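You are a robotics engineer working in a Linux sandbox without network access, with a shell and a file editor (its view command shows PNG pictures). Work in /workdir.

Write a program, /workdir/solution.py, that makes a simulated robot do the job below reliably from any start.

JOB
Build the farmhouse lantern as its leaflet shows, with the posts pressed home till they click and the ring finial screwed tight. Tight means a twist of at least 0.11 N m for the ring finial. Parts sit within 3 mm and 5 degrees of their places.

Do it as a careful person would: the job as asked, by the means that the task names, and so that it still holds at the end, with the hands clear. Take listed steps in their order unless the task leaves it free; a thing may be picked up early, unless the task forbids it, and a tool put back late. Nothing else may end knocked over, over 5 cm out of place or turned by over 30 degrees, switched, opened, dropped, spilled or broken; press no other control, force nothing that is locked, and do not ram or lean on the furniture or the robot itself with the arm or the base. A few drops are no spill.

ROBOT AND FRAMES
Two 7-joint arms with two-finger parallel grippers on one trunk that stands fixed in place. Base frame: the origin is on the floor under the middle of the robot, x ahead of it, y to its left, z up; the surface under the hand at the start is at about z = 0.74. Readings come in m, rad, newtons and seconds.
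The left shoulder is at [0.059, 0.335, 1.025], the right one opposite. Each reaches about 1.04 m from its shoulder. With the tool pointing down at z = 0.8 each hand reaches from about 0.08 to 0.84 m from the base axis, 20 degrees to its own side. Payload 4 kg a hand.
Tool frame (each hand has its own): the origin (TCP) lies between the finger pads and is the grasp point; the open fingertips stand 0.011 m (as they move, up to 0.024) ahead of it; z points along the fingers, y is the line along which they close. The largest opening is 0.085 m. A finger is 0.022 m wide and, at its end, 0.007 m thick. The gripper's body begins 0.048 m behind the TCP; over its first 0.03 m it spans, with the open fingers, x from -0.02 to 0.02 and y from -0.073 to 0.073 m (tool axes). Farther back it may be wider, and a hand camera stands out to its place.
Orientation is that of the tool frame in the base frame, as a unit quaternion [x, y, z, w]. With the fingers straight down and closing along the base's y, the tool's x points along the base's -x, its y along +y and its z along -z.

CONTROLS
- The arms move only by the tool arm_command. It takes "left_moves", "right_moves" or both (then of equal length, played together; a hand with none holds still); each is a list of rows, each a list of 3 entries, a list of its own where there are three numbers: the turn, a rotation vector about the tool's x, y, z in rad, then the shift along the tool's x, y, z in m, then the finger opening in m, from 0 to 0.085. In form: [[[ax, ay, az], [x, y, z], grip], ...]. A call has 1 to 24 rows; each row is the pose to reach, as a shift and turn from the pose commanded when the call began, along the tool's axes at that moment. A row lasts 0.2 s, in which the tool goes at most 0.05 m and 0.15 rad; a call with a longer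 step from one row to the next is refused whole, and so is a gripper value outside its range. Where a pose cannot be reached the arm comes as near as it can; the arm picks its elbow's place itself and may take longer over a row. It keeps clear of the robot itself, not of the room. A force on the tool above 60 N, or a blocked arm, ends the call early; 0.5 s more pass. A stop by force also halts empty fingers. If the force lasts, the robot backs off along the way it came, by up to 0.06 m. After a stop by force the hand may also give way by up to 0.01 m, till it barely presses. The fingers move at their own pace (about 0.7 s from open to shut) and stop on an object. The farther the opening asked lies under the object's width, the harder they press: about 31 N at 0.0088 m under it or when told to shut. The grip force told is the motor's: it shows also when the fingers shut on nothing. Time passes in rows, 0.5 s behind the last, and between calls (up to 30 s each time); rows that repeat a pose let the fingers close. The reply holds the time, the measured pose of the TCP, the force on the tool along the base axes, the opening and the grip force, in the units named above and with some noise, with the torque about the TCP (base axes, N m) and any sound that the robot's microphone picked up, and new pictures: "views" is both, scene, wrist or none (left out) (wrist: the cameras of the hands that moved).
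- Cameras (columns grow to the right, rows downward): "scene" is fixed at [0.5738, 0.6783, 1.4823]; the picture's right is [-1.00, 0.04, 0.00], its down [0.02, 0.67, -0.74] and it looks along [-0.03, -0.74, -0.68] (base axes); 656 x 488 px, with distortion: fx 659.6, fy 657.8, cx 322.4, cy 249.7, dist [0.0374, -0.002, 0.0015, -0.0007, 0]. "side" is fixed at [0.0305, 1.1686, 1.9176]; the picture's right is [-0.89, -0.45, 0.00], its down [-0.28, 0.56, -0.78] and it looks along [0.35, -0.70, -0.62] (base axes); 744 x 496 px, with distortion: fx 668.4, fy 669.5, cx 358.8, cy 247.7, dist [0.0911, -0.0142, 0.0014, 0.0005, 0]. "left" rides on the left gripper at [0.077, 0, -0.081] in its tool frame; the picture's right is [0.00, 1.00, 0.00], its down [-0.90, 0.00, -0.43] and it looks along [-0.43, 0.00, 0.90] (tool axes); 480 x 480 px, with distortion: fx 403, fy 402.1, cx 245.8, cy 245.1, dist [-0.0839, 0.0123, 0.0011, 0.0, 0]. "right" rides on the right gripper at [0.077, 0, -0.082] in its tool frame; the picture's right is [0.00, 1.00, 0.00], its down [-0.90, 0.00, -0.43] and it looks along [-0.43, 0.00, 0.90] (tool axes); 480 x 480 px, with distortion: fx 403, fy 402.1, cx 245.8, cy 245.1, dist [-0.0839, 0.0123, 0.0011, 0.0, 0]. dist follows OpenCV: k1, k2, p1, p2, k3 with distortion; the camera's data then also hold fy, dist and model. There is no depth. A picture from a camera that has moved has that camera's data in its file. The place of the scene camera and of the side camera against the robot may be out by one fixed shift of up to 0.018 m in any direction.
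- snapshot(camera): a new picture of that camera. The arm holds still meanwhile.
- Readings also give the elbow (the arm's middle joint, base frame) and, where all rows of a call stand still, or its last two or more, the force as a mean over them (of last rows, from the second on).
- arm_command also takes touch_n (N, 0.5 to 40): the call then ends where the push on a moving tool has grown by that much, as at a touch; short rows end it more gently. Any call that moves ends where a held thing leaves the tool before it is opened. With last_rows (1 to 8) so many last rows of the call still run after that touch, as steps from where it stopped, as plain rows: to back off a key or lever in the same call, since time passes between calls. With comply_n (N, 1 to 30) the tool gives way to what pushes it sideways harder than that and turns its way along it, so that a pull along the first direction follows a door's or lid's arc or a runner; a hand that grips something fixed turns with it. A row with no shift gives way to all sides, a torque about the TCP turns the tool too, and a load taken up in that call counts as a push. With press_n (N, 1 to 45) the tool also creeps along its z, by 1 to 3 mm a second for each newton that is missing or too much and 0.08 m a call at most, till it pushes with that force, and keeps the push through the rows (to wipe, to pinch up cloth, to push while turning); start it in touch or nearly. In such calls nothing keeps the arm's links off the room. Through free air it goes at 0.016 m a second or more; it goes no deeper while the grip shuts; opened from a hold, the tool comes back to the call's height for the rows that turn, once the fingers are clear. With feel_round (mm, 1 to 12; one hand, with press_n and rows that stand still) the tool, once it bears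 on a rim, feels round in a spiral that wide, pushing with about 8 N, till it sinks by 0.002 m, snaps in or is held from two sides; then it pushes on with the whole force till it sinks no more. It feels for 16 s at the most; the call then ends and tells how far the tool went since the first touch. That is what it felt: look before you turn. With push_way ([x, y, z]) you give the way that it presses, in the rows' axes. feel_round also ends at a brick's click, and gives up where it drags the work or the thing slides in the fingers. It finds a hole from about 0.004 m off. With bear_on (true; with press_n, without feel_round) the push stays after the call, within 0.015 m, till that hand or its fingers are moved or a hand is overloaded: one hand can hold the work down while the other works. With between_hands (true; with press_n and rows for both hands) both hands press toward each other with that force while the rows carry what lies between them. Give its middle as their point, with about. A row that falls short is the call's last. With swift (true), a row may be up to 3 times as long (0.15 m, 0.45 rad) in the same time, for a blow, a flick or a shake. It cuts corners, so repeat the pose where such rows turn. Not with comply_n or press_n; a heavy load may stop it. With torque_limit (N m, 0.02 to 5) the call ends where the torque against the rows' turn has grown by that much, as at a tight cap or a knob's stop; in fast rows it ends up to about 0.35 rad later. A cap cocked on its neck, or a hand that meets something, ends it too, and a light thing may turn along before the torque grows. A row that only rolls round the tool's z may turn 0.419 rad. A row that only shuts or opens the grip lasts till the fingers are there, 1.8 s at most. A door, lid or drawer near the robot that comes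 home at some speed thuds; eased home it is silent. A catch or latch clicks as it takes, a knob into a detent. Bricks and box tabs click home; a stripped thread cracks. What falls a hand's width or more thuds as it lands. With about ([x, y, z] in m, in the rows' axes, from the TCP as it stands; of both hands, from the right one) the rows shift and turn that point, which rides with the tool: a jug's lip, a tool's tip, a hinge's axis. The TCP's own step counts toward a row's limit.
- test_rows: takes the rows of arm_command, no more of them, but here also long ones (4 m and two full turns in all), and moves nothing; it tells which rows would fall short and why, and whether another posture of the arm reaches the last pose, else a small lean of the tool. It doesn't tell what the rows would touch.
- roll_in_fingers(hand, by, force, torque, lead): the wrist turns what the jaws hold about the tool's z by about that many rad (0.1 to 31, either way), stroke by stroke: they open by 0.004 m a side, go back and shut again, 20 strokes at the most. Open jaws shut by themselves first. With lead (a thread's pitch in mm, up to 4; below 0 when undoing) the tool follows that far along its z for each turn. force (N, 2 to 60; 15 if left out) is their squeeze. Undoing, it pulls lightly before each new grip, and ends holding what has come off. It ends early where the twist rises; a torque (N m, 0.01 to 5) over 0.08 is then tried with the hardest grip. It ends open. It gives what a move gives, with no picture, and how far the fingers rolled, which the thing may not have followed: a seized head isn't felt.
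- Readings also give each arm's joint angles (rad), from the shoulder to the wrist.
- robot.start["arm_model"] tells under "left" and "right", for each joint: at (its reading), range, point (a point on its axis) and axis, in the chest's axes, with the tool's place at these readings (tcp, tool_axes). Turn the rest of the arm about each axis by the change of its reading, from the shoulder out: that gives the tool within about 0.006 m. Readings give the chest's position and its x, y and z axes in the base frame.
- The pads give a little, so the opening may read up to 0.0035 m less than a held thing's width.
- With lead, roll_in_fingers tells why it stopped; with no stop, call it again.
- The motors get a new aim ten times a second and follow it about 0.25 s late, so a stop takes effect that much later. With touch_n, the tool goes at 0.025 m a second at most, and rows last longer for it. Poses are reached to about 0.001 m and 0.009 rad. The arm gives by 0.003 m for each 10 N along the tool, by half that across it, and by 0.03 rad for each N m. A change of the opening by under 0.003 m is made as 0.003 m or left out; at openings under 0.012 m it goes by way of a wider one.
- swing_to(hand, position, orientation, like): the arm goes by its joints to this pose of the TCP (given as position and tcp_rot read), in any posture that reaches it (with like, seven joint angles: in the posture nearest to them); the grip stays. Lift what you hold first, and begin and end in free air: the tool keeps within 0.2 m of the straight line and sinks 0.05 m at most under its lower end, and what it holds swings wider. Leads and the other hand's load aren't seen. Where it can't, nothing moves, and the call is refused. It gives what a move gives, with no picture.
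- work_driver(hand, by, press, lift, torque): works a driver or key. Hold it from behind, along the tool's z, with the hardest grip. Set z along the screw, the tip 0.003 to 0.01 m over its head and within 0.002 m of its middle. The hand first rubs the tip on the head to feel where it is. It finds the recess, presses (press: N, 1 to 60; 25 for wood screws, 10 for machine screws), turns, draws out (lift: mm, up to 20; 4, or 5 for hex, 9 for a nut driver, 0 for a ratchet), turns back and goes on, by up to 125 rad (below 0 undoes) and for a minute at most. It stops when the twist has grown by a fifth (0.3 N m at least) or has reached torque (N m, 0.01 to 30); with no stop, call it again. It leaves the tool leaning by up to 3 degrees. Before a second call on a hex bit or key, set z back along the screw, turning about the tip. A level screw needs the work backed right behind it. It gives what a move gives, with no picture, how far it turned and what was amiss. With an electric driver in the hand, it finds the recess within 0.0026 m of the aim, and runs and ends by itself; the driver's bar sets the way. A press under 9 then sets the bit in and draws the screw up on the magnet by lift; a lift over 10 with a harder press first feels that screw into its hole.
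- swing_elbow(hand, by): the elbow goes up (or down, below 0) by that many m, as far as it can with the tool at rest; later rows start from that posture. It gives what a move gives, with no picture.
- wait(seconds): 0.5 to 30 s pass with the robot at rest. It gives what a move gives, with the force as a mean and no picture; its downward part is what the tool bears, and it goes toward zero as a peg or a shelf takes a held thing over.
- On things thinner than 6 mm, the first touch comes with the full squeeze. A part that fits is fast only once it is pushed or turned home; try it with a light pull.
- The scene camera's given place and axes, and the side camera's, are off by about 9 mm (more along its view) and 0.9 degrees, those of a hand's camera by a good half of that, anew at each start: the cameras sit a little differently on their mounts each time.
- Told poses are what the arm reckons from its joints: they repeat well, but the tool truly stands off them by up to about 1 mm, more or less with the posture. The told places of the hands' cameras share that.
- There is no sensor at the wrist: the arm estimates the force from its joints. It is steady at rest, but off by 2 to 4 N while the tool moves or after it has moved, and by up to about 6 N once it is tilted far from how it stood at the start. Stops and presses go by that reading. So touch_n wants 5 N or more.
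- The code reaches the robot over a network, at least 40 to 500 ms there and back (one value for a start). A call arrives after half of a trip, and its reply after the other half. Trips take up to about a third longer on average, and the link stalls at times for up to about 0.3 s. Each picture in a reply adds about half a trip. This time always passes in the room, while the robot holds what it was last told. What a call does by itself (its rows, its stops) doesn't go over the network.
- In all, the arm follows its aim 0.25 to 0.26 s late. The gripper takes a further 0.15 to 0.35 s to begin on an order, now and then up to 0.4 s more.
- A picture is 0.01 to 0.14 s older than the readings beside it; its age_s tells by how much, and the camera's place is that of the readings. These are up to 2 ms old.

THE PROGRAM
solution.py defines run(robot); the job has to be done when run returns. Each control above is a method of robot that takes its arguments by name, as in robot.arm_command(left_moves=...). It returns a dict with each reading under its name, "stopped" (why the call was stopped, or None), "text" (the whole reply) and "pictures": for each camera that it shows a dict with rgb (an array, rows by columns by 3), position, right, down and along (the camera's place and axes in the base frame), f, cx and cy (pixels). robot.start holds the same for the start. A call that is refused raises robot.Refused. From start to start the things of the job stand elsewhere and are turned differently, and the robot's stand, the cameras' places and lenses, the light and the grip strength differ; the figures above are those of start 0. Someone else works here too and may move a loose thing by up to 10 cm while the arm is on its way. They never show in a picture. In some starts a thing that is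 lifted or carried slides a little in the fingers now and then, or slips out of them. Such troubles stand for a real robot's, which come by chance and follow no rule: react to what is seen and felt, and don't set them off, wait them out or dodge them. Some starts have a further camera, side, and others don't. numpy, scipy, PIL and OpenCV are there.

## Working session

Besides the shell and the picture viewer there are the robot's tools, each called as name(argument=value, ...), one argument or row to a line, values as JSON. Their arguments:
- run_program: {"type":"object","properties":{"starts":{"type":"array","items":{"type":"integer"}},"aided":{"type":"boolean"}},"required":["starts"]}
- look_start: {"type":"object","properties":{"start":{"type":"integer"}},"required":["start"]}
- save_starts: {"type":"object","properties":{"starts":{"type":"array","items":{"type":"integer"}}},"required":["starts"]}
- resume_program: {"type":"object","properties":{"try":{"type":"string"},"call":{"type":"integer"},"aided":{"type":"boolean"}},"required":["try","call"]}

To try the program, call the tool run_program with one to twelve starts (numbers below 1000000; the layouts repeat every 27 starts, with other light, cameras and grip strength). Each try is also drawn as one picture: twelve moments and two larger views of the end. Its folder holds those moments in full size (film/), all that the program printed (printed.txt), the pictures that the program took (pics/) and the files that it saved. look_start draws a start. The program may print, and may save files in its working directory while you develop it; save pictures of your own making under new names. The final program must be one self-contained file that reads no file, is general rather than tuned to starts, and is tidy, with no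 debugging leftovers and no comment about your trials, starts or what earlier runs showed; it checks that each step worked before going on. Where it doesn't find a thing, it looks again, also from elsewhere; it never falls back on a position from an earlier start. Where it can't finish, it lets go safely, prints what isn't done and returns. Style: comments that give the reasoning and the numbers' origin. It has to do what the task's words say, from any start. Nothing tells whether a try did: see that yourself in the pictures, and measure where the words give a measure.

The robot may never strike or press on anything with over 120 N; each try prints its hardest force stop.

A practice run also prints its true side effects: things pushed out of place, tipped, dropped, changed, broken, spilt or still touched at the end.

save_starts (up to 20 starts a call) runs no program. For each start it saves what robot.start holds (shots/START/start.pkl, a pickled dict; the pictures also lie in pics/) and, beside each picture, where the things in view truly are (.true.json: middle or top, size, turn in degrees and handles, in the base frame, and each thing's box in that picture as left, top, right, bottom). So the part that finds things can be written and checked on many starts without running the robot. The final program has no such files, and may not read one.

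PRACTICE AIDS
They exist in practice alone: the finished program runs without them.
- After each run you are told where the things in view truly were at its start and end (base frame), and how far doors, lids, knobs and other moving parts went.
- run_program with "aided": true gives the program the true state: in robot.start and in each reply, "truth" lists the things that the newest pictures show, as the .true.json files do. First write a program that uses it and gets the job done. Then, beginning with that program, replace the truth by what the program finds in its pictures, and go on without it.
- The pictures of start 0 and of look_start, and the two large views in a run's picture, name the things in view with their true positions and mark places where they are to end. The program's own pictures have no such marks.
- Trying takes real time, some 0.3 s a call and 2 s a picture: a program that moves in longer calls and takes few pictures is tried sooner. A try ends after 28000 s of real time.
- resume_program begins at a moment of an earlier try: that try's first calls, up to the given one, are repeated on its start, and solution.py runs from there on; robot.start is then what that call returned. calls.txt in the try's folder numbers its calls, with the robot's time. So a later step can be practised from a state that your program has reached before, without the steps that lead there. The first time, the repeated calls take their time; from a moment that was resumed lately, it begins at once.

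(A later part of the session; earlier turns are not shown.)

View /workdir/tmp/b.png

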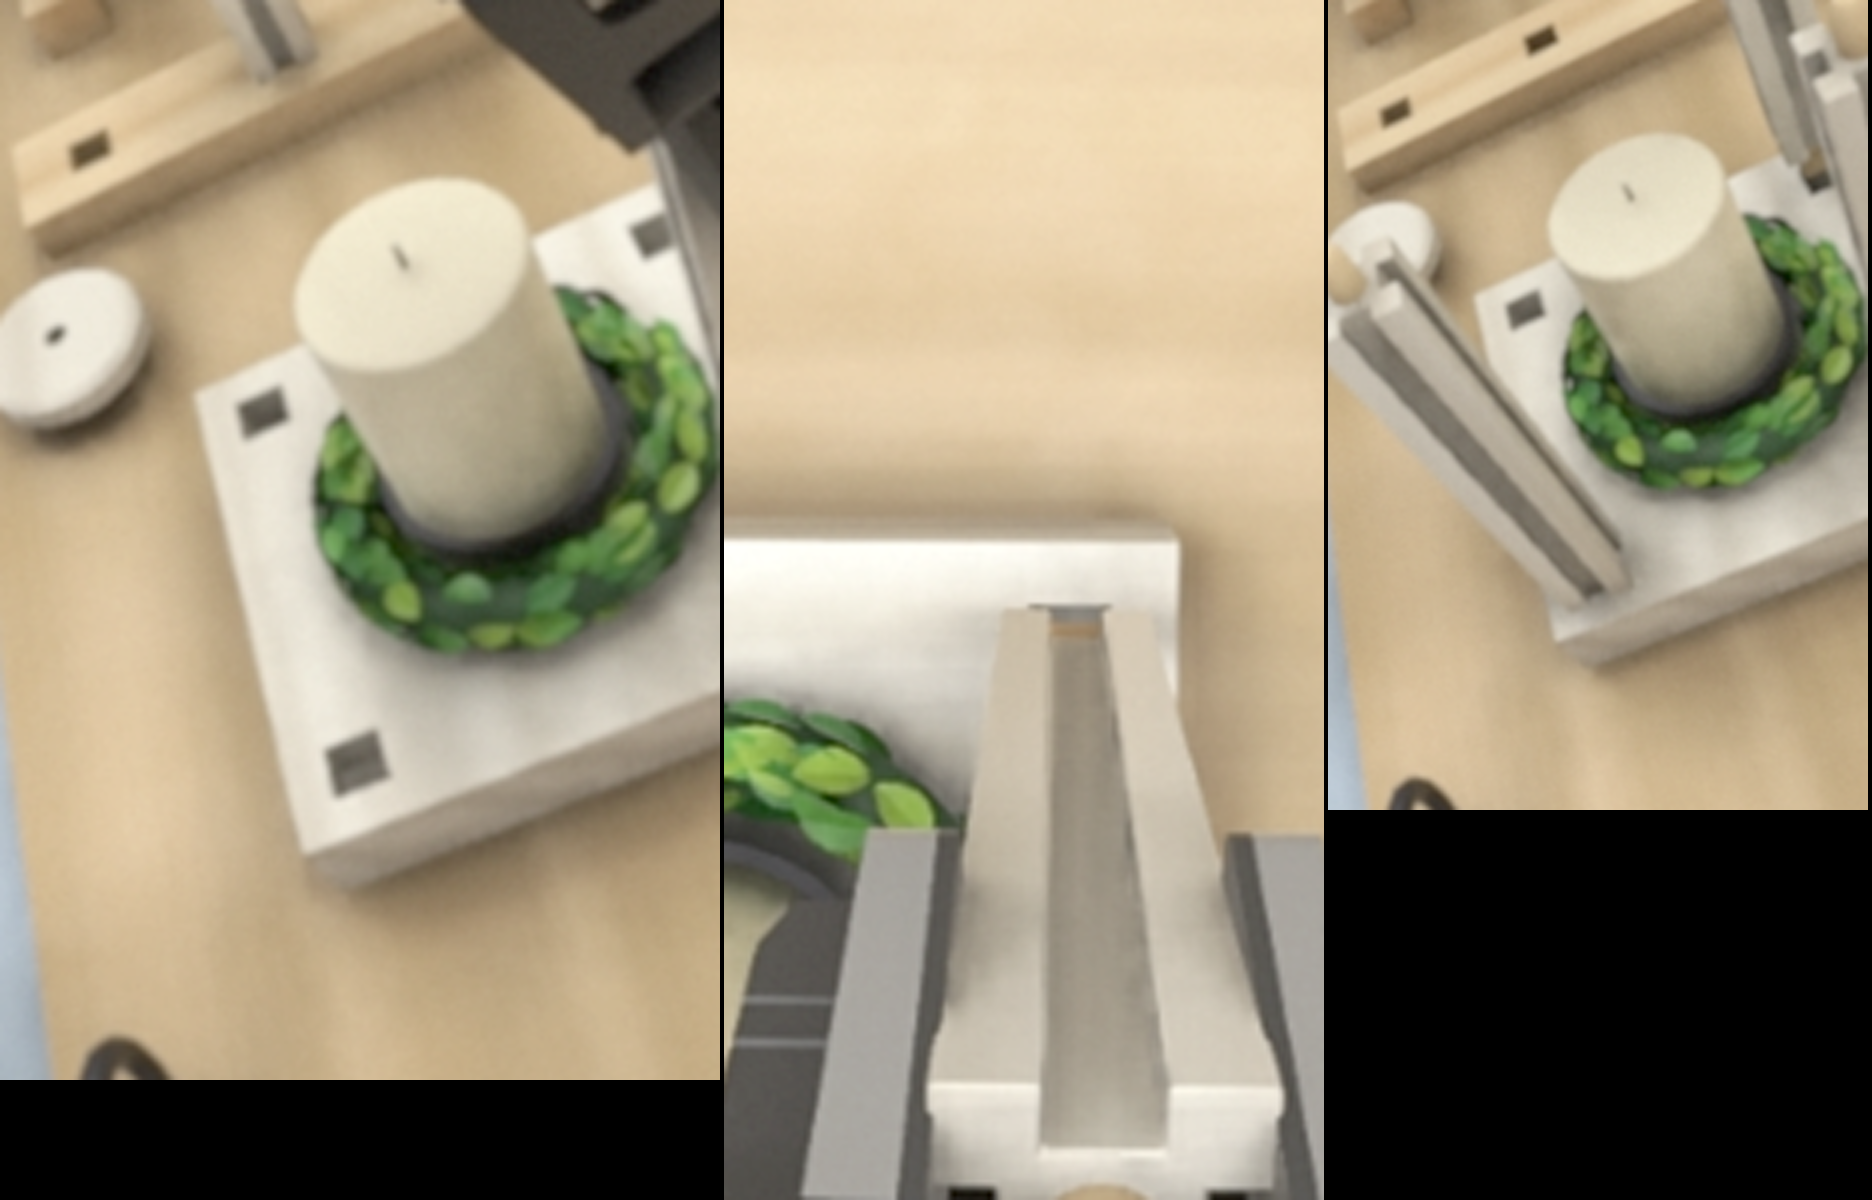

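View /workdir/tmp/a.png

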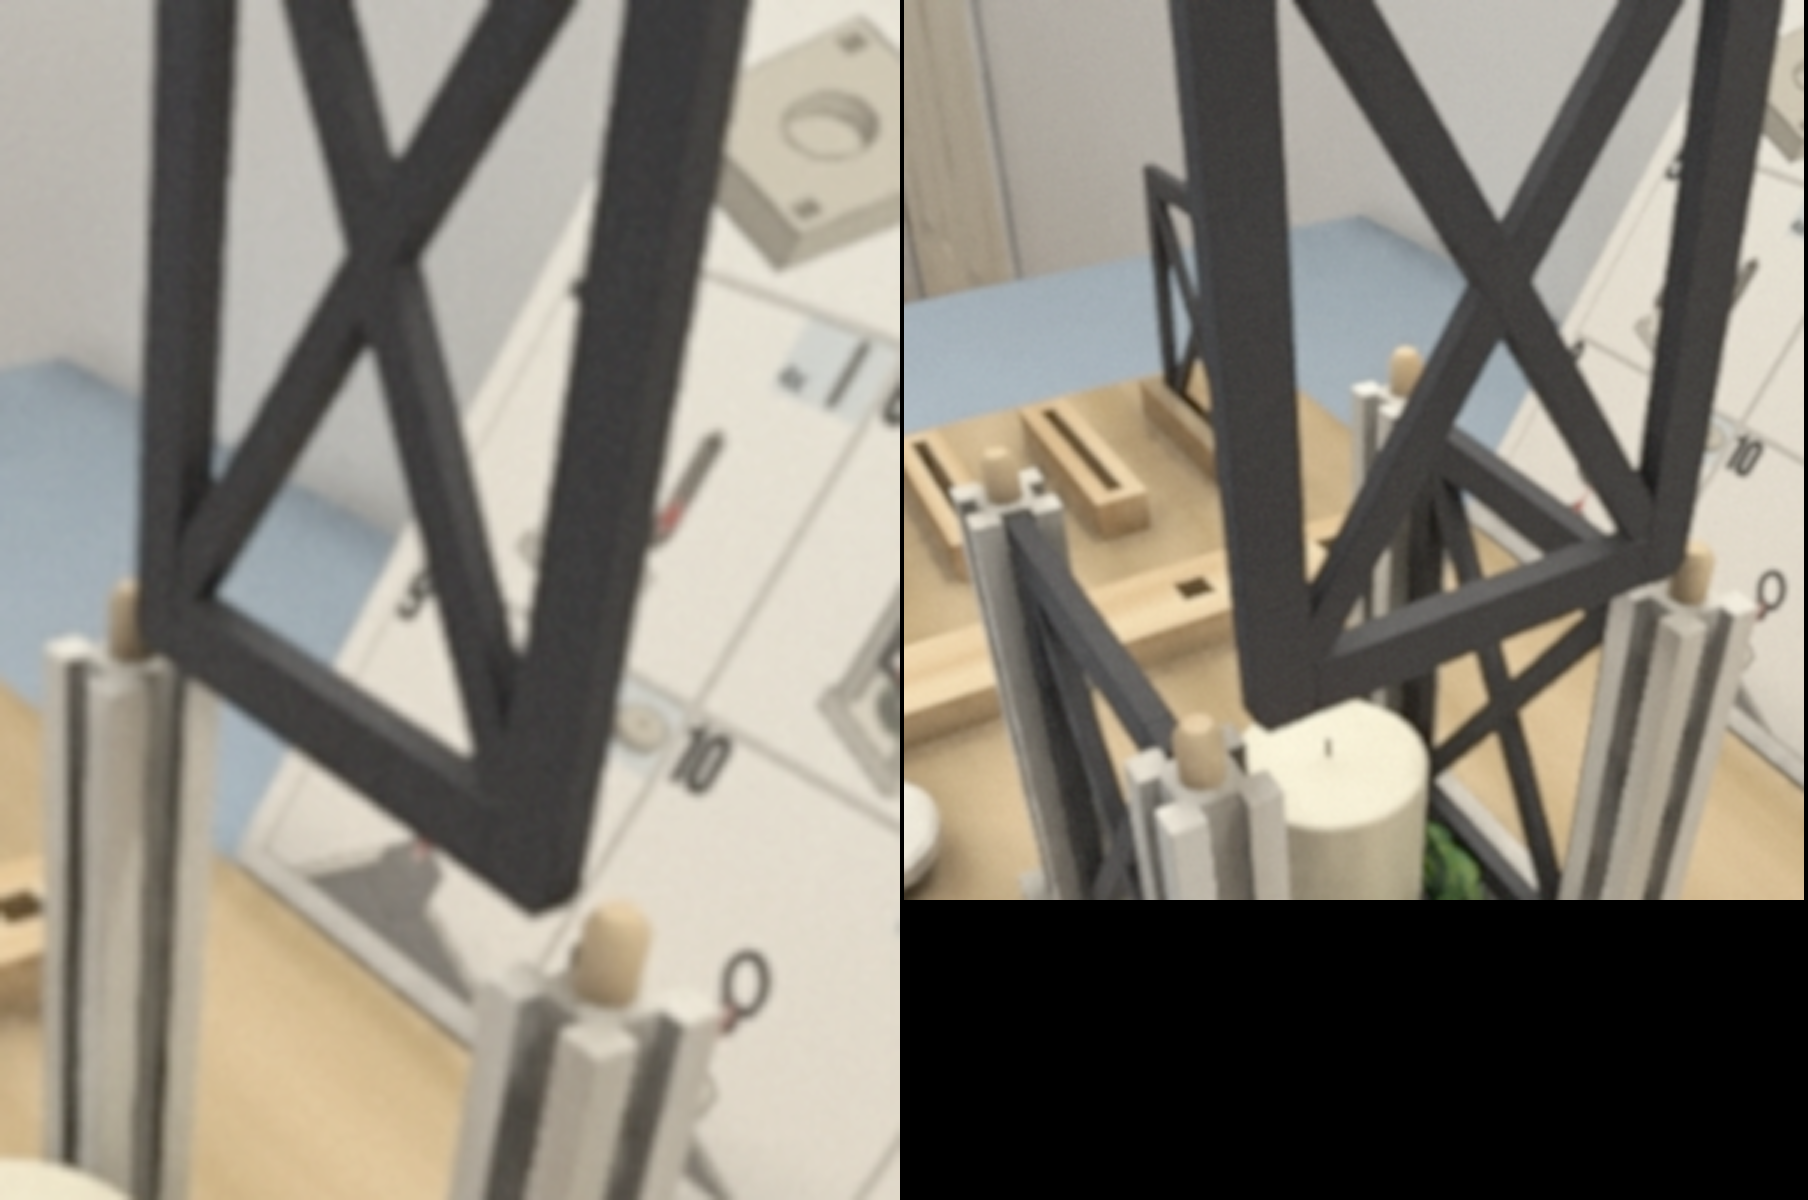

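```bash
cd /workdir; ls; ls src dev runs tmp | head -100; wc -l src/* dev/*.py
```

```text
dev
pics
runs
shots
solution.py
src
start0
tmp
dev:
explib.py
h.py
layouts.pkl
mont.py
show.py
show1.py
t1.py
t2.py
t3.py
t4.py
t5.py

runs:
003_start0
004_start0
005_start0
006_start21
007_start21
008_start21
009_start21
010_start21
011_start21
012_start21
013_start21
014_start21
015_start21
016_start100
016_start101
016_start102
016_start103

src:
a_geom.py
b_view.py

tmp:
a.png
b.png
c.png
eye6left.pkl
eye6right.pkl
  200 src/a_geom.py
  208 src/b_view.py
   94 dev/explib.py
   78 dev/h.py
   15 dev/mont.py
    8 dev/show.py
   12 dev/show1.py
   24 dev/t1.py
   16 dev/t2.py
   33 dev/t3.py
   39 dev/t4.py
   28 dev/t5.py
  755 total
```

```bash
cd /workdir; cat src/a_geom.py src/b_view.py
```

```text
import cv2
import numpy as np
from scipy.spatial import ConvexHull
from scipy.spatial.transform import Rotation

MM = 0.001
DEG = np.pi / 180
X, Y, Z = np.eye(3)


# --------------------------------------------------------------------------------------
# Rigid motions, as 4 x 4 matrices
# --------------------------------------------------------------------------------------

def norm(v):
    return np.linalg.norm(v, axis=-1)


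def unit(v):
    v = np.asarray(v, float)
    return v / np.maximum(norm(v), 1e-12)[..., None]


def pose(axes=None, place=(0, 0, 0)):
    T = np.eye(4)
    if axes is not None:
        T[:3, :3] = axes
    T[:3, 3] = place
    return T


def shift(*by):
    return pose(place=by[0] if len(by) == 1 else by)


def turn(rotation_vector):
    return pose(cv2.Rodrigues(np.asarray(rotation_vector, float))[0])


def turn_about(point, rotation_vector):
    return shift(point) @ turn(rotation_vector) @ shift(-np.asarray(point))


def inv(T):
    return pose(T[:3, :3].T, -T[:3, :3].T @ T[:3, 3])


def apply(T, points):
    return np.asarray(points, float) @ T[:3, :3].T + T[:3, 3]


def rotvec(T):
    return Rotation.from_matrix(T[:3, :3]).as_rotvec()


def to_six(T):
    return np.r_[rotvec(T), T[:3, 3]]


def from_six(v):
    return shift(v[3:]) @ turn(v[:3])


def angle_between(a, b):
    return float(np.arctan2(norm(np.cross(a, b)), np.dot(a, b)))


def swing(a, b):
    """The shortest turn that takes direction a to direction b."""
    return turn(unit(np.cross(a, b)) * angle_between(a, b))


def wrap(angle, period=2 * np.pi):
    return (angle + period / 2) % period - period / 2


def heading(v):
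    return float(np.arctan2(v[1], v[0]))


def level(angle):
    """The horizontal unit vector with this heading."""
    return np.array([np.cos(angle), np.sin(angle), 0.0])


def upright(place, yaw=0.0):
    return shift(place) @ turn(Z * yaw)


def tilt_of(T):
    return angle_between(T[:3, 2], Z)


def yaw_of(T):
    return heading((swing(T[:3, 2], Z) @ T)[:3, 0])


# --------------------------------------------------------------------------------------
# Shapes: sampled edges (to compare with pictures) and convex solids (to hide and to hit)
# --------------------------------------------------------------------------------------

def rectangle(half_x, half_y, z, x=0.0, y=0.0):
    return np.array([[x + a * half_x, y + b * half_y, z] for a, b in ((1, -1), (1, 1), (-1, 1), (-1, -1))])


def circle(radius, z, x=0.0, y=0.0, count=None):
    count = count or int(np.clip(radius * 2, 16, 48))
    a = np.arange(count) * 2 * np.pi / count
    return np.c_[x + radius * np.cos(a), y + radius * np.sin(a), np.full(count, float(z))]


def box(half_x, half_y, low, high, x=0.0, y=0.0):
    return np.vstack([rectangle(half_x, half_y, low, x, y), rectangle(half_x, half_y, high, x, y)])


class Solid:
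    """The convex hull of some points (m), kept as planes: normals @ p <= offsets inside."""

    def __init__(self, corners):
        hull = ConvexHull(corners)
        planes = np.unique(np.round(hull.equations, 6), axis=0)
        self.corners = np.asarray(corners)[hull.vertices]
        self.normals, self.offsets = planes[:, :3], -planes[:, 3]
        self.middle = self.corners.mean(0)
        self.radius = norm(self.corners - self.middle).max()

    def distance(self, points):
        """Below zero inside; outside never more than the true distance."""
        return (points @ self.normals.T - self.offsets).max(-1)

    def hides(self, eye, points, grow):
        """Which points lie behind this solid, grown by a margin, as seen from the eye."""
        rays = points - eye
        towards = self.middle - eye
        near = norm(np.cross(rays, towards)) < (self.radius + 2 * abs(grow)) * norm(rays)
        hidden = np.zeros(len(points), bool)
        if near.any():
            rate = rays[near] @ self.normals.T
            room = self.offsets + grow - self.normals @ eye
            at = room / np.where(np.abs(rate) < 1e-12, 1e-12, rate)
            enter = np.where(rate < 0, at, 0.0).max(1)
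            leave = np.where(rate >= 0, at, np.inf).min(1)
            hidden[near] = (enter < leave) & (enter < 1 - 3 * max(grow, 0) / norm(rays[near]))
        return hidden


class Shape:
    """Built from measures in mm. Every edge sample knows the normals of its two faces, which
    tell from any side whether it is an outline, a crease or hidden."""

    SPACING = 2.0

    def __init__(self, dark=False):
        self.dark = dark
        self.solids = []
        self.samples = np.zeros((0, 15))

    def edge(self, a, b, face, other_face, sharp=True, coarse=True):
        a, b = np.asarray(a, float), np.asarray(b, float)
        count = max(1, round(norm(b - a) / self.SPACING))
        points = a + (np.arange(count)[:, None] + 0.5) / count * (b - a)
        rest = np.r_[unit(b - a), unit(face), unit(other_face), sharp, coarse, len(self.samples)]
        self.samples = np.vstack([self.samples, np.c_[points * MM, np.tile(rest, (count, 1))]])

    def solid(self, *corners):
        self.solids.append(Solid(np.vstack(corners) * MM))

    def loft(self, low, high, draw="low high sides", hole=False, smooth=False, solid=True, below=None, above=None):
        """The wall between two loops that run anticlockwise. below and above are the loops that
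        the surface goes on to, where it doesn't end in a flat cap."""
        def walls(a, b):
            return unit(np.cross(np.roll(a + b, -1, 0) - a - b, b - a)) * (-1 if hole else 1)

        axis = unit(np.cross(low - low.mean(0), np.roll(low, -1, 0) - low.mean(0)).sum(0))
        wall = walls(low, high)
        under = np.tile(-axis, (len(low), 1)) if below is None else walls(below, low)
        over = np.tile(axis, (len(low), 1)) if above is None else walls(high, above)
        for i in range(len(low)):
            j = (i + 1) % len(low)
            if "low" in draw:
                self.edge(low[i], low[j], wall[i], under[i], sharp="soft" not in draw)
            if "high" in draw:
                self.edge(high[i], high[j], wall[i], over[i], sharp="soft" not in draw)
            if "sides" in draw and not hole:
                self.edge(low[j], high[j], wall[i], wall[j], sharp=not smooth)
        if solid and not hole:
            self.solid(low[::max(1, len(low) // 16)], high[::max(1, len(low) // 16)])

    def torus(self, radius, tube, where=np.eye(4), count=48):
        """A ring round the z axis of where (whose place is in mm)."""
        a = np.linspace(0, 2 * np.pi, 24, endpoint=False)
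        loops = [apply(where, circle(radius + tube * np.cos(b), tube * np.sin(b), count=count)) for b in a]
        for k in range(len(loops)):
            ahead = np.roll(loops[k], -1, 0) - loops[k]
            faces = [unit(np.cross(ahead, loops[(k + d + 1) % len(a)] - loops[(k + d) % len(a)])) for d in (-1, 0)]
            rows = np.c_[(loops[k] + ahead / 2) * MM, unit(ahead), faces[0], faces[1], np.zeros(count), np.ones(count), np.full(count, len(self.samples))]
            self.samples = np.vstack([self.samples, rows])
        step = count // 12
        for i in range(0, count, step):
            self.solid(*[loop[[i, (i + step) % count]] for loop in loops[::3]])


# --------------------------------------------------------------------------------------
# Pictures, and fitting shapes to their edges
# --------------------------------------------------------------------------------------

class Unknown:
    """A pose to be estimated, with its prior spread about and along its own axes."""

    def __init__(self, T, turn_sigma, shift_sigma):
        self.T = self.prior = np.array(T, float)
        self.sigma = np.r_[np.broadcast_to(turn_sigma, 3), np.broadcast_to(shift_sigma, 3)]
        self.spread = self.sigma


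class Inverse:
    """The inverse of an Unknown, as a link in a chain of poses."""

    def __init__(self, of):
        self.of = of

    @property
    def T(self):
        return inv(self.of.T)


def matrix(link):
    return link if isinstance(link, np.ndarray) else link.T


def product(chain):
    T = np.eye(4)
    for link in chain:
        T = T @ matrix(link)
    return T


def backwards(chain):
    return [inv(k) if isinstance(k, np.ndarray) else k.of if isinstance(k, Inverse) else Inverse(k) for k in chain[::-1]]


class View:
    """One picture. chain is the camera's pose as a product of known and unknown poses; screens
    lists (solids, pose in the camera's frame) of what rides along in front of the lens."""

    def __init__(self, picture, chain, screens=()):
        self.rgb = picture["rgb"]
        self.image = cv2.GaussianBlur(self.rgb.astype(np.float32), (0, 0), 0.6)
        self.focal = np.array([picture["f"], picture.get("fy", picture["f"])])
        self.centre = np.array([picture["cx"], picture["cy"]])
        self.dist = np.asarray(picture.get("dist", np.zeros(5)), float)
        self.size = np.array(self.rgb.shape[1::-1])
        self.chain, self.screens = list(chain), list(screens)

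    @property
    def T(self):
        return product(self.chain)

    def pixels(self, points):
        """Camera frame to pixels, by OpenCV's lens model. What is behind or far aside lands far out."""
        p = np.clip(points[..., :2] / np.maximum(points[..., 2:], 1e-3), -1.5, 1.5)
        x, y = p[..., 0], p[..., 1]
        k1, k2, p1, p2, k3 = self.dist
        r2 = x * x + y * y
        radial = 1 + r2 * (k1 + r2 * (k2 + r2 * k3))
        bent = np.stack([x * radial + 2 * p1 * x * y + p2 * (r2 + 2 * x * x), y * radial + p1 * (r2 + 2 * y * y) + 2 * p2 * x * y], -1)
        return bent * self.focal + self.centre

    def project(self, points):
        return self.pixels(apply(inv(self.T), points))

    def inside(self, pixels, border=3):
        return ((pixels > border) & (pixels < self.size - 1 - border)).all(-1)

    def on_plane(self, pixels, z):
        """The points at height z that these pixels look at."""
        K = np.array([[self.focal[0], 0, self.centre[0]], [0, self.focal[1], self.centre[1]], [0, 0, 1]])
        flat = cv2.undistortPoints(np.asarray(pixels, float).reshape(-1, 1, 2), K, self.dist)[:, 0]
        T = self.T
        rays = np.c_[flat, np.ones(len(flat))] @ T[:3, :3].T
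        return T[:3, 3] + rays * ((z - T[2, 3]) / np.minimum(rays[:, 2], -1e-3))[:, None]


def sample(image, pixels):
    """Bilinear look-up for any array of pixel places."""
    flat = pixels.reshape(-1, 2).astype(np.float32)
    padded = np.pad(flat, ((0, -len(flat) % 1024), (0, 0))).reshape(-1, 1024, 2)
    values = cv2.remap(image, padded, None, cv2.INTER_LINEAR, borderMode=cv2.BORDER_REPLICATE)
    return values.reshape((-1,) + image.shape[2:])[:len(flat)].reshape(pixels.shape[:-1] + image.shape[2:])


class Sight:
    """One shape in one view. chain leads from the shape's frame to the camera's; others lists
    (solids, world pose) of the things that may stand in front of it."""

    FAINT = 2.5  # grey levels per pixel; the grain alone gives up to about 2

    def __init__(self, view, shape, chain, others=(), screens=None, weight=1.0):
        self.view, self.shape, self.chain, self.weight = view, shape, chain, weight
        to_camera = inv(view.T)
        self.blockers = [(solids, to_camera @ T) for solids, T in others] + (view.screens if screens is None else screens)
        self.choose()

    def choose(self):
        """Keep the edge samples that can be seen from the camera."""
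        M = product(self.chain)
        eye = inv(M)[:3, 3]
        s = self.shape.samples
        towards = unit(eye - s[:, :3])
        first, second = (s[:, 6:9] * towards).sum(1), (s[:, 9:12] * towards).sum(1)
        outline = (first > 0) != (second > 0)
        # A crease beside a face that is seen nearly edge-on merges with that face's far edge.
        keep = outline | ((s[:, 12] > 0) & (np.minimum(first, second) > 0.08))
        keep &= norm(np.cross(s[:, 3:6], towards)) > 0.05
        s, outline = s[keep], outline[keep]
        seen = self.view.inside(self.view.pixels(apply(M, s[:, :3])))
        self.in_front = len(s)
        for solid in self.shape.solids:
            seen[seen] = ~solid.hides(eye, s[seen, :3], -0.25 * MM)
        for solids, T in self.blockers:
            local, lens = apply(inv(T) @ M, s[:, :3]), inv(T)[:3, 3]
            for solid in solids:
                seen[seen] = ~solid.hides(lens, local[seen], 0.8 * MM)
        self.samples, self.outline = s[seen], outline[seen]

    def geometry(self, M):
        """Pixels of the samples, their outward normals in the picture, and how many pixels a
        sample moves along that normal for a step in the camera's frame."""
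        s = self.samples
        points = apply(M, s[:, :3])
        at = self.view.pixels(points)
        slope = np.stack([self.view.pixels(points + 1e-5 * axis) - at for axis in np.eye(3)], -1) / 1e-5
        along = np.einsum("nij,nj->ni", slope, s[:, 3:6] @ M[:3, :3].T)
        normal = unit(along[:, ::-1] * [1, -1])
        gain = np.einsum("ni,nij->nj", normal, slope)
        sign = np.where((gain * ((s[:, 6:9] + s[:, 9:12]) @ M[:3, :3].T)).sum(1) < 0, -1.0, 1.0)[:, None]
        self.length = norm(along) * self.shape.SPACING * MM
        return at, normal * sign, gain * sign

    def measure(self, reach):
        """For each sample, how far along its normal the picture's edge lies, and how clear that is."""
        self.at, self.normal, self.gain = self.geometry(product(self.chain))
        steps = np.arange(-reach - 1.5, reach + 1.6, 0.5)
        line = self.at[:, None] + steps[:, None] * self.normal[:, None]
        beside = (self.normal[:, ::-1] * [1, -1])[:, None]
        profile = sum(sample(self.view.image, line + k * beside) for k in (-1, 0, 1)) / 3
        change = profile[:, 2:] - profile[:, :-2]
        strength = np.sqrt((change ** 2).mean(-1))
        if self.shape.dark:
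            strength[self.outline[:, None] & (change.sum(-1) < 0)] = 0
        before, here, after = strength[:, :-2], strength[:, 1:-1], strength[:, 2:]
        peak = (here >= before) & (here > after) & (here > self.FAINT)
        offset = steps[2:-2] + 0.25 * (before - after) / np.minimum(before - 2 * here + after, -1e-6) * peak
        merit = peak * np.sqrt(here) * np.exp(-0.5 * (offset / (0.7 * reach)) ** 2)
        best = np.arange(len(merit)), merit.argmax(1)
        self.offset = offset[best]
        self.clear = np.where(merit[best] > 0, np.clip(here[best] / 12, 0, 1), 0.0)
        # Samples closer than two pixels tell the same thing, so they share one vote.
        self.vote = np.minimum(self.length / 2, 1.0)

    def matched(self, within=1.0):
        """The votes of the samples that lie on an edge, and the votes of all that should show."""
        if not len(self.samples):
            return 0.0, 0.0
        self.measure(2.0)
        return float(self.vote @ ((np.abs(self.offset) < within) & (self.clear > 0.25))), float(self.vote.sum())


def fit(sights, unknowns, reaches=(8, 6, 4, 3, 2, 2, 1.5, 1.5)):
    """Move the unknown poses till the shapes' edges lie on the pictures' edges: robust least
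    squares, with the search narrowing from round to round. Returns the share that matched."""
    # One edge is found to about 0.15 px, but its samples all err alike; 1 px for each sample
    # keeps the priors at their proper weight.
    column = {id(u): 6 * k for k, u in enumerate(unknowns)}
    prior = np.concatenate([u.sigma for u in unknowns]) ** -2
    for number, reach in enumerate(reaches):
        rows, offsets, weights = [np.zeros((0, len(prior)))], [np.zeros(0)], [np.zeros(0)]
        for sight in sights:
            if number in (2, 4):
                sight.choose()
            if not len(sight.samples):
                continue
            sight.measure(reach)
            row = np.zeros((len(sight.samples), len(prior)))
            for k, link in enumerate(sight.chain):
                inverted = isinstance(link, Inverse)
                start = column.get(id(link.of if inverted else link))
                if start is not None:
                    cut = k if inverted else k + 1
                    gain = sight.gain @ product(sight.chain[:cut])[:3, :3]
                    points = apply(product(sight.chain[cut:]), sight.samples[:, :3])
                    row[:, start:start + 6] += np.c_[np.cross(points, gain), gain] * (-1 if inverted else 1)
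            rows.append(row)
            offsets.append(sight.offset)
            weights.append(sight.clear * sight.vote * sight.weight)
        J, r, w = np.vstack(rows), np.concatenate(offsets), np.concatenate(weights)
        away = np.concatenate([to_six(inv(u.prior) @ u.T) for u in unknowns])
        step = np.zeros(len(prior))
        for scale in (0.8, 0.5, 0.3, 0.25):
            robust = w / (1 + ((r - J @ step) / (scale * reach)) ** 2) ** 2
            H = J.T @ (J * robust[:, None]) + np.diag(prior)
            step = np.linalg.solve(H, J.T @ (robust * r) - prior * away)
        spread = np.sqrt(np.diag(np.linalg.inv(H)))
        for k, u in enumerate(unknowns):
            u.T = u.T @ from_six(step[6 * k:6 * k + 6])
            u.spread = spread[6 * k:6 * k + 6]
    hits, total = np.sum([sight.matched() for sight in sights], 0)
    return hits / max(total, 1.0)
```

```bash
cd /workdir; cat dev/explib.py dev/h.py
```

```text
import pickle
DOWN=np.diag([-1.,1,-1])
def tool(place,yaw=180,lean=0):
    """yaw: heading of tool x (camera side), lean: tool z tipped toward the camera side by deg"""
    return shift(place)@turn(Z*(yaw*DEG+np.pi))@pose(DOWN)@turn(Y*lean*DEG)
def untwist(T):
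    S=swing(-Z,T[:3,2]); return rotvec(S),heading((inv(S)@T)[:3,0])
MOUNT={'left':np.array([0.077,0,-0.0806]),'right':np.array([0.077,0,-0.082])}
CAMA=np.array([-0.431,0,0.902])
SHOTS=[]
def dump(): pickle.dump(SHOTS,open('shots.pkl','wb'))
class Rig:
    def __init__(s,robot):
        s.r=robot;s.last=robot.start;s.L=Arm(s,'left');s.R=Arm(s,'right');s.truth={}
        s.note(robot.start)
    def note(s,r):
        if 'truth' in r:
            t=r['truth']; t=t['things'] if isinstance(t,dict) else t
            seen={}
            for k in t: seen.setdefault(k['name'],[]).append(k)
            s.truth.update(seen)
    def call(s,name,**kw):
        r=getattr(s.r,name)(**kw); s.note(r)
        if 'left_position' in r: s.last=r
        return r
    def snap(s,cam,name=None):
        r=s.call('snapshot',camera=cam); SHOTS.append((name,cam,dict(s.last),dict(r))); return r
    def tr(s,n): return [(k['centre'],k['yaw'],k['tilt']) for k in s.truth.get(n,[])]
class Arm:
    def __init__(s,rig,h):
        s.rig=rig;s.h=h;s.g=0.085;s.S=np.array([0.06,0.33 if h=='left' else -0.33,1.0248])
        s.psi=None
    @property
    def T(s): return pose(Rotation.from_quat(s.rig.last[s.h+'_tcp_rot']).as_matrix(),s.rig.last[s.h+'_position'])
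    def cmd(s,rows,**kw):
        return s.rig.call('arm_command',**{s.h+'_moves':rows},**kw)
    def go(s,T,g=None,step=0.04,astep=0.13,hold=0,**kw):
        if g is not None: s.g=g
        A=s.T; a,ya=untwist(A); b,yb=untwist(T)
        q7=s.rig.last[s.h+'_joint angles'][6]*(1 if s.h=='right' else -1)
        ra=heading(A[:3,3]-s.S); rb=heading(T[:3,3]-s.S)
        ya=ra+q7+wrap(ya-ra-q7); yb=rb+wrap(yb-rb)
        if abs(wrap(yb-ya))<0.5: yb=ya+wrap(yb-ya)
        n=max(1,int(np.ceil(norm(T[:3,3]-A[:3,3])/step)),int(np.ceil((norm(b-a)+abs(yb-ya))/astep)))
        P=[shift(A[:3,3]+(T[:3,3]-A[:3,3])*k/n)@turn(a+(b-a)*k/n)@tool([0,0,0],(ya+(yb-ya)*k/n)/DEG) for k in range(1,n+1)]
        P+=[P[-1]]*hold
        while P:
            rows=[]
            for Q in P[:20]:
                D=inv(A)@Q; rows.append([rotvec(D),D[:3,3],s.g])
            A=P[:20][-1];P=P[20:]
            r=s.cmd(rows,**kw)
            if r['stopped']: print(s.h,'STOP',r['stopped']);return r
            if 'reach' in r['text']: print([l for l in r['text'].split('\n') if 'reach' in l]);A=s.T
        return r
    def rel(s,d,n=None,w=(0,0,0),hold=0,**kw):
        R=s.T[:3,:3]; d=R.T@np.array(d,float); w=R.T@np.array(w,float)
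        n=n or max(1,int(np.ceil(norm(d)/0.02)))
        rows=[[w*k/n,d*k/n,s.g] for k in range(1,n+1)]
        return s.cmd(rows+[rows[-1]]*hold,**kw)
    def grip(s,g,**kw):
        s.g=g; r=s.cmd([[[0,0,0],[0,0,0],g]],**kw); s.say('grip'); return r
    def say(s,m=''):
        r=s.rig.last;h=s.h
        extra=[l for l in r['text'].split('\n') if not l.startswith(('left_','right_','chest','t:','left joints','right joints','truth','hardest','stops so far','stopped in'))]
        print(m,'t',r['t'],r[h+'_position'],'F',r[h+'_force'],'M',r[h+'_moment'],'o',r[h+'_opening'],r[h+'_gripper_force'],(r['stopped'] or '')[:90],extra or '')
    def view(s,target,dist,yaw,lean):
        T=tool([0,0,0],yaw,lean); R=T[:3,:3]
        T[:3,3]=np.array(target)-R@CAMA*dist-R@MOUNT[s.h]; return T
    def look(s,target,dist,yaw,lean,name=None,**kw):
        s.go(s.view(target,dist,yaw,lean),hold=1,**kw); return s.snap(name)
    def snap(s,name=None): return s.rig.snap(s.h,name)
def tip(w): return 0.024-(0.057-np.sqrt(0.057**2-(w/2-0.006)**2))
def up(T,d): return shift(0,0,d)@T
def Rz(a): return turn(Z*a)[:3,:3]
def Ry(a): return turn(Y*a)[:3,:3]
SIGN={'left':np.array([-1,1,1,1,1,1,1]),'right':np.array([1,1,-1,1,-1,1,-1])}
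def ik(h,T,sw=0.0,flip=1):
    S=np.array([0.06,0.33 if h=='left' else -0.33,1.0248]);W=T[:3,3]-0.3095*T[:3,2];d=norm(W-S);n=(W-S)/d
    a=(0.4208**2-0.3144**2+d*d)/(2*d);r=np.sqrt(max(0.4208**2-a*a,1e-6))
    upv=unit(Z-n*n[2]);side=np.cross(upv,n)*(1 if h=='left' else -1)
    E=S+a*n+r*(np.cos(sw)*upv+np.sin(sw)*side)
    u=unit(E-S);t1=heading(u);t2=np.arccos(u[2]);R=Rz(t1)@Ry(t2)
    f=R.T@unit(W-E);t3=heading(f);t4=np.arccos(f[2]);R=R@Rz(t3)@Ry(t4)
    M=R.T@T[:3,:3]@Rz(np.pi);t5=heading(M[:,2]*flip);t6=flip*np.arccos(M[2,2]);t7=heading(((Rz(t5)@Ry(t6)).T@M)[:,0])
    return np.array([t1,t2,t3,t4,t5,t6,t7])*SIGN[h],E
def swingto(A,T,sw=0.0,flip=1):
    q,E=ik(A.h,T,sw*DEG,flip);t0=A.rig.last['t']
    try: r=A.rig.call('swing_to',hand=A.h,position=T[:3,3],orientation=Rotation.from_matrix(T[:3,:3]).as_quat(),like=q)
    except Exception as e: print('REFUSED',e,q);return
    D=to_six(inv(T)@A.T)
    print('swing dt',round(r['t']-t0,1),'dq',np.round(r[A.h+'_joint angles']-q,2),'q',np.round(q,2),'err',np.round(D[:3]/DEG,1),np.round(D[3:]*1000,1),r['stopped'] or '',[l for l in r['text'].split('\n') if not l.startswith(('left_','right_','chest','t:','left joints','right joints','truth','hardest','stops so'))] or '')
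Arm.swing=swingto
import sys,pickle,glob,time
import numpy as np
np.set_printoptions(precision=3,suppress=True,linewidth=170)
for _f in sorted(glob.glob('/workdir/src/[a-z]_*.py')): exec(compile(open(_f).read(),_f,'exec'),globals())
from PIL import Image
def shots(run): return pickle.load(open(glob.glob(f'/workdir/runs/{run:03d}_*')[0]+'/shots.pkl','rb'))
def told(pic):
    u,_,v=np.linalg.svd(np.c_[pic['right'],pic['down'],pic['along']]); return pose(u@v,pic['position'])
def toolT(st,h): return pose(Rotation.from_quat(st[h+'_tcp_rot']).as_matrix(),st[h+'_position'])
def six(T): s=to_six(T); return np.r_[s[:3]/DEG,s[3:]/MM]
def draw(view,sights,scale=3,crop=None,gamma=0.8):
    im=(255*(view.rgb/255.)**gamma).astype(np.uint8)
    im=cv2.resize(im,None,fx=scale,fy=scale,interpolation=cv2.INTER_CUBIC)
    pts=[]
    for s in sights:
        if s.view is not view or not len(s.samples): continue
        s.measure(2.0)
        for a,o,c in zip(s.at,s.offset,s.clear):
            col=(0,255,0) if abs(o)<1 and c>0.25 else (255,0,0)
            cv2.circle(im,tuple(np.round(((a+0.5)*scale-0.5)*16).astype(int)),14,col,-1,cv2.LINE_AA,4)
        pts.append(s.at)
    if crop=='auto' and pts:
        p=np.vstack(pts);lo=np.maximum(p.min(0)-12,0).astype(int);hi=(p.max(0)+12).astype(int);crop=(lo[0],lo[1],hi[0],hi[1])
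    if crop and crop!='auto': im=im[crop[1]*scale:crop[3]*scale,crop[0]*scale:crop[2]*scale]
    return im
def save(ims,cols=None,path='/workdir/tmp/a.png',maxw=1900):
    cols=cols or len(ims); rows=[]
    for k in range(0,len(ims),cols):
        r=ims[k:k+cols];H=max(o.shape[0] for o in r)
        rows.append(np.hstack([np.pad(o,((0,H-o.shape[0]+2),(0,2),(0,0))) for o in r]))
    W=max(r.shape[1] for r in rows)
    M=np.vstack([np.pad(r,((0,0),(0,W-r.shape[1]),(0,0))) for r in rows])
    f=min(1,maxw/M.shape[1],1500/M.shape[0])
    if f<1: M=cv2.resize(M,None,fx=f,fy=f,interpolation=cv2.INTER_AREA)
    Image.fromarray(M).save(path)
def fitshape(make,params,free,sights,unknowns,rounds=3):
    """alternate: pose fit, then joint linear step on shape parameters (mm)"""
    for it in range(rounds):
        sh=make(**params)
        mine=[s for s in sights if getattr(s,'mine',False)]
        for s in mine: s.shape=sh; s.choose()
        fit(sights,unknowns,(4,3,2,2) if it==0 else (2,1.5,1.5))
        ders=[]
        for f in free:
            for e in (1e-3,-1e-3):
                s2=make(**{**params,f:params[f]+e})
                if len(s2.samples)==len(sh.samples): ders.append((s2.samples[:,:3]-sh.samples[:,:3])/e);break
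        key={tuple(r):i for i,r in enumerate(np.round(sh.samples,7))}
        col={id(u):6*k for k,u in enumerate(unknowns)};n=6*len(unknowns)
        Js,rs,ws=[],[],[]
        for s in sights:
            if not len(s.samples): continue
            s.measure(3.0 if it<rounds-1 else 2.0);row=np.zeros((len(s.samples),n+len(free)))
            for k,link in enumerate(s.chain):
                iv=isinstance(link,Inverse);st=col.get(id(link.of if iv else link))
                if st is not None:
                    cut=k if iv else k+1
                    g=s.gain@product(s.chain[:cut])[:3,:3];p=apply(product(s.chain[cut:]),s.samples[:,:3])
                    row[:,st:st+6]+=np.c_[np.cross(p,g),g]*(-1 if iv else 1)
            if s in mine:
                idx=[key[tuple(r)] for r in np.round(s.samples,7)];g=s.gain@product(s.chain)[:3,:3]
                for j,d in enumerate(ders): row[:,n+j]=(g*d[idx]).sum(1)
            Js.append(row);rs.append(s.offset);ws.append(s.clear*s.vote)
        J,r,w=np.vstack(Js),np.concatenate(rs),np.concatenate(ws)
        prior=np.r_[np.concatenate([u.sigma for u in unknowns])**-2,np.full(len(free),0.3)]
        away=np.r_[np.concatenate([to_six(inv(u.prior)@u.T) for u in unknowns]),np.zeros(len(free))]
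        step=np.zeros(len(prior))
        for sc in (3,2,1,0.7):
            rb=w/(1+((r-J@step)/sc)**2)**2;H=J.T@(J*rb[:,None])+np.diag(prior);step=np.linalg.solve(H,J.T@(rb*r)-prior*away)
        sp=np.sqrt(np.diag(np.linalg.inv(H)))
        for k,u in enumerate(unknowns): u.T=u.T@from_six(step[6*k:6*k+6])
        for j,f in enumerate(free): params[f]+=step[n+j]
    sh=make(**params)
    for s in mine: s.shape=sh; s.choose()
    print({f:(round(float(params[f]),2),round(float(sp[n+j]),2)) for j,f in enumerate(free)},'medres',np.median(np.abs((r-J@step)[w>0.2])).round(3))
    return params
MOUNT0=pose(np.array([[0,1,0],[-0.9026,0,-0.4305],[-0.4305,0,0.9026]]).T,[0.0769,0,-0.0815])
def toolof(st,h,pic): return pose(told(pic)[:3,:3]@MOUNT0[:3,:3].T,st[h+'_position'])
```

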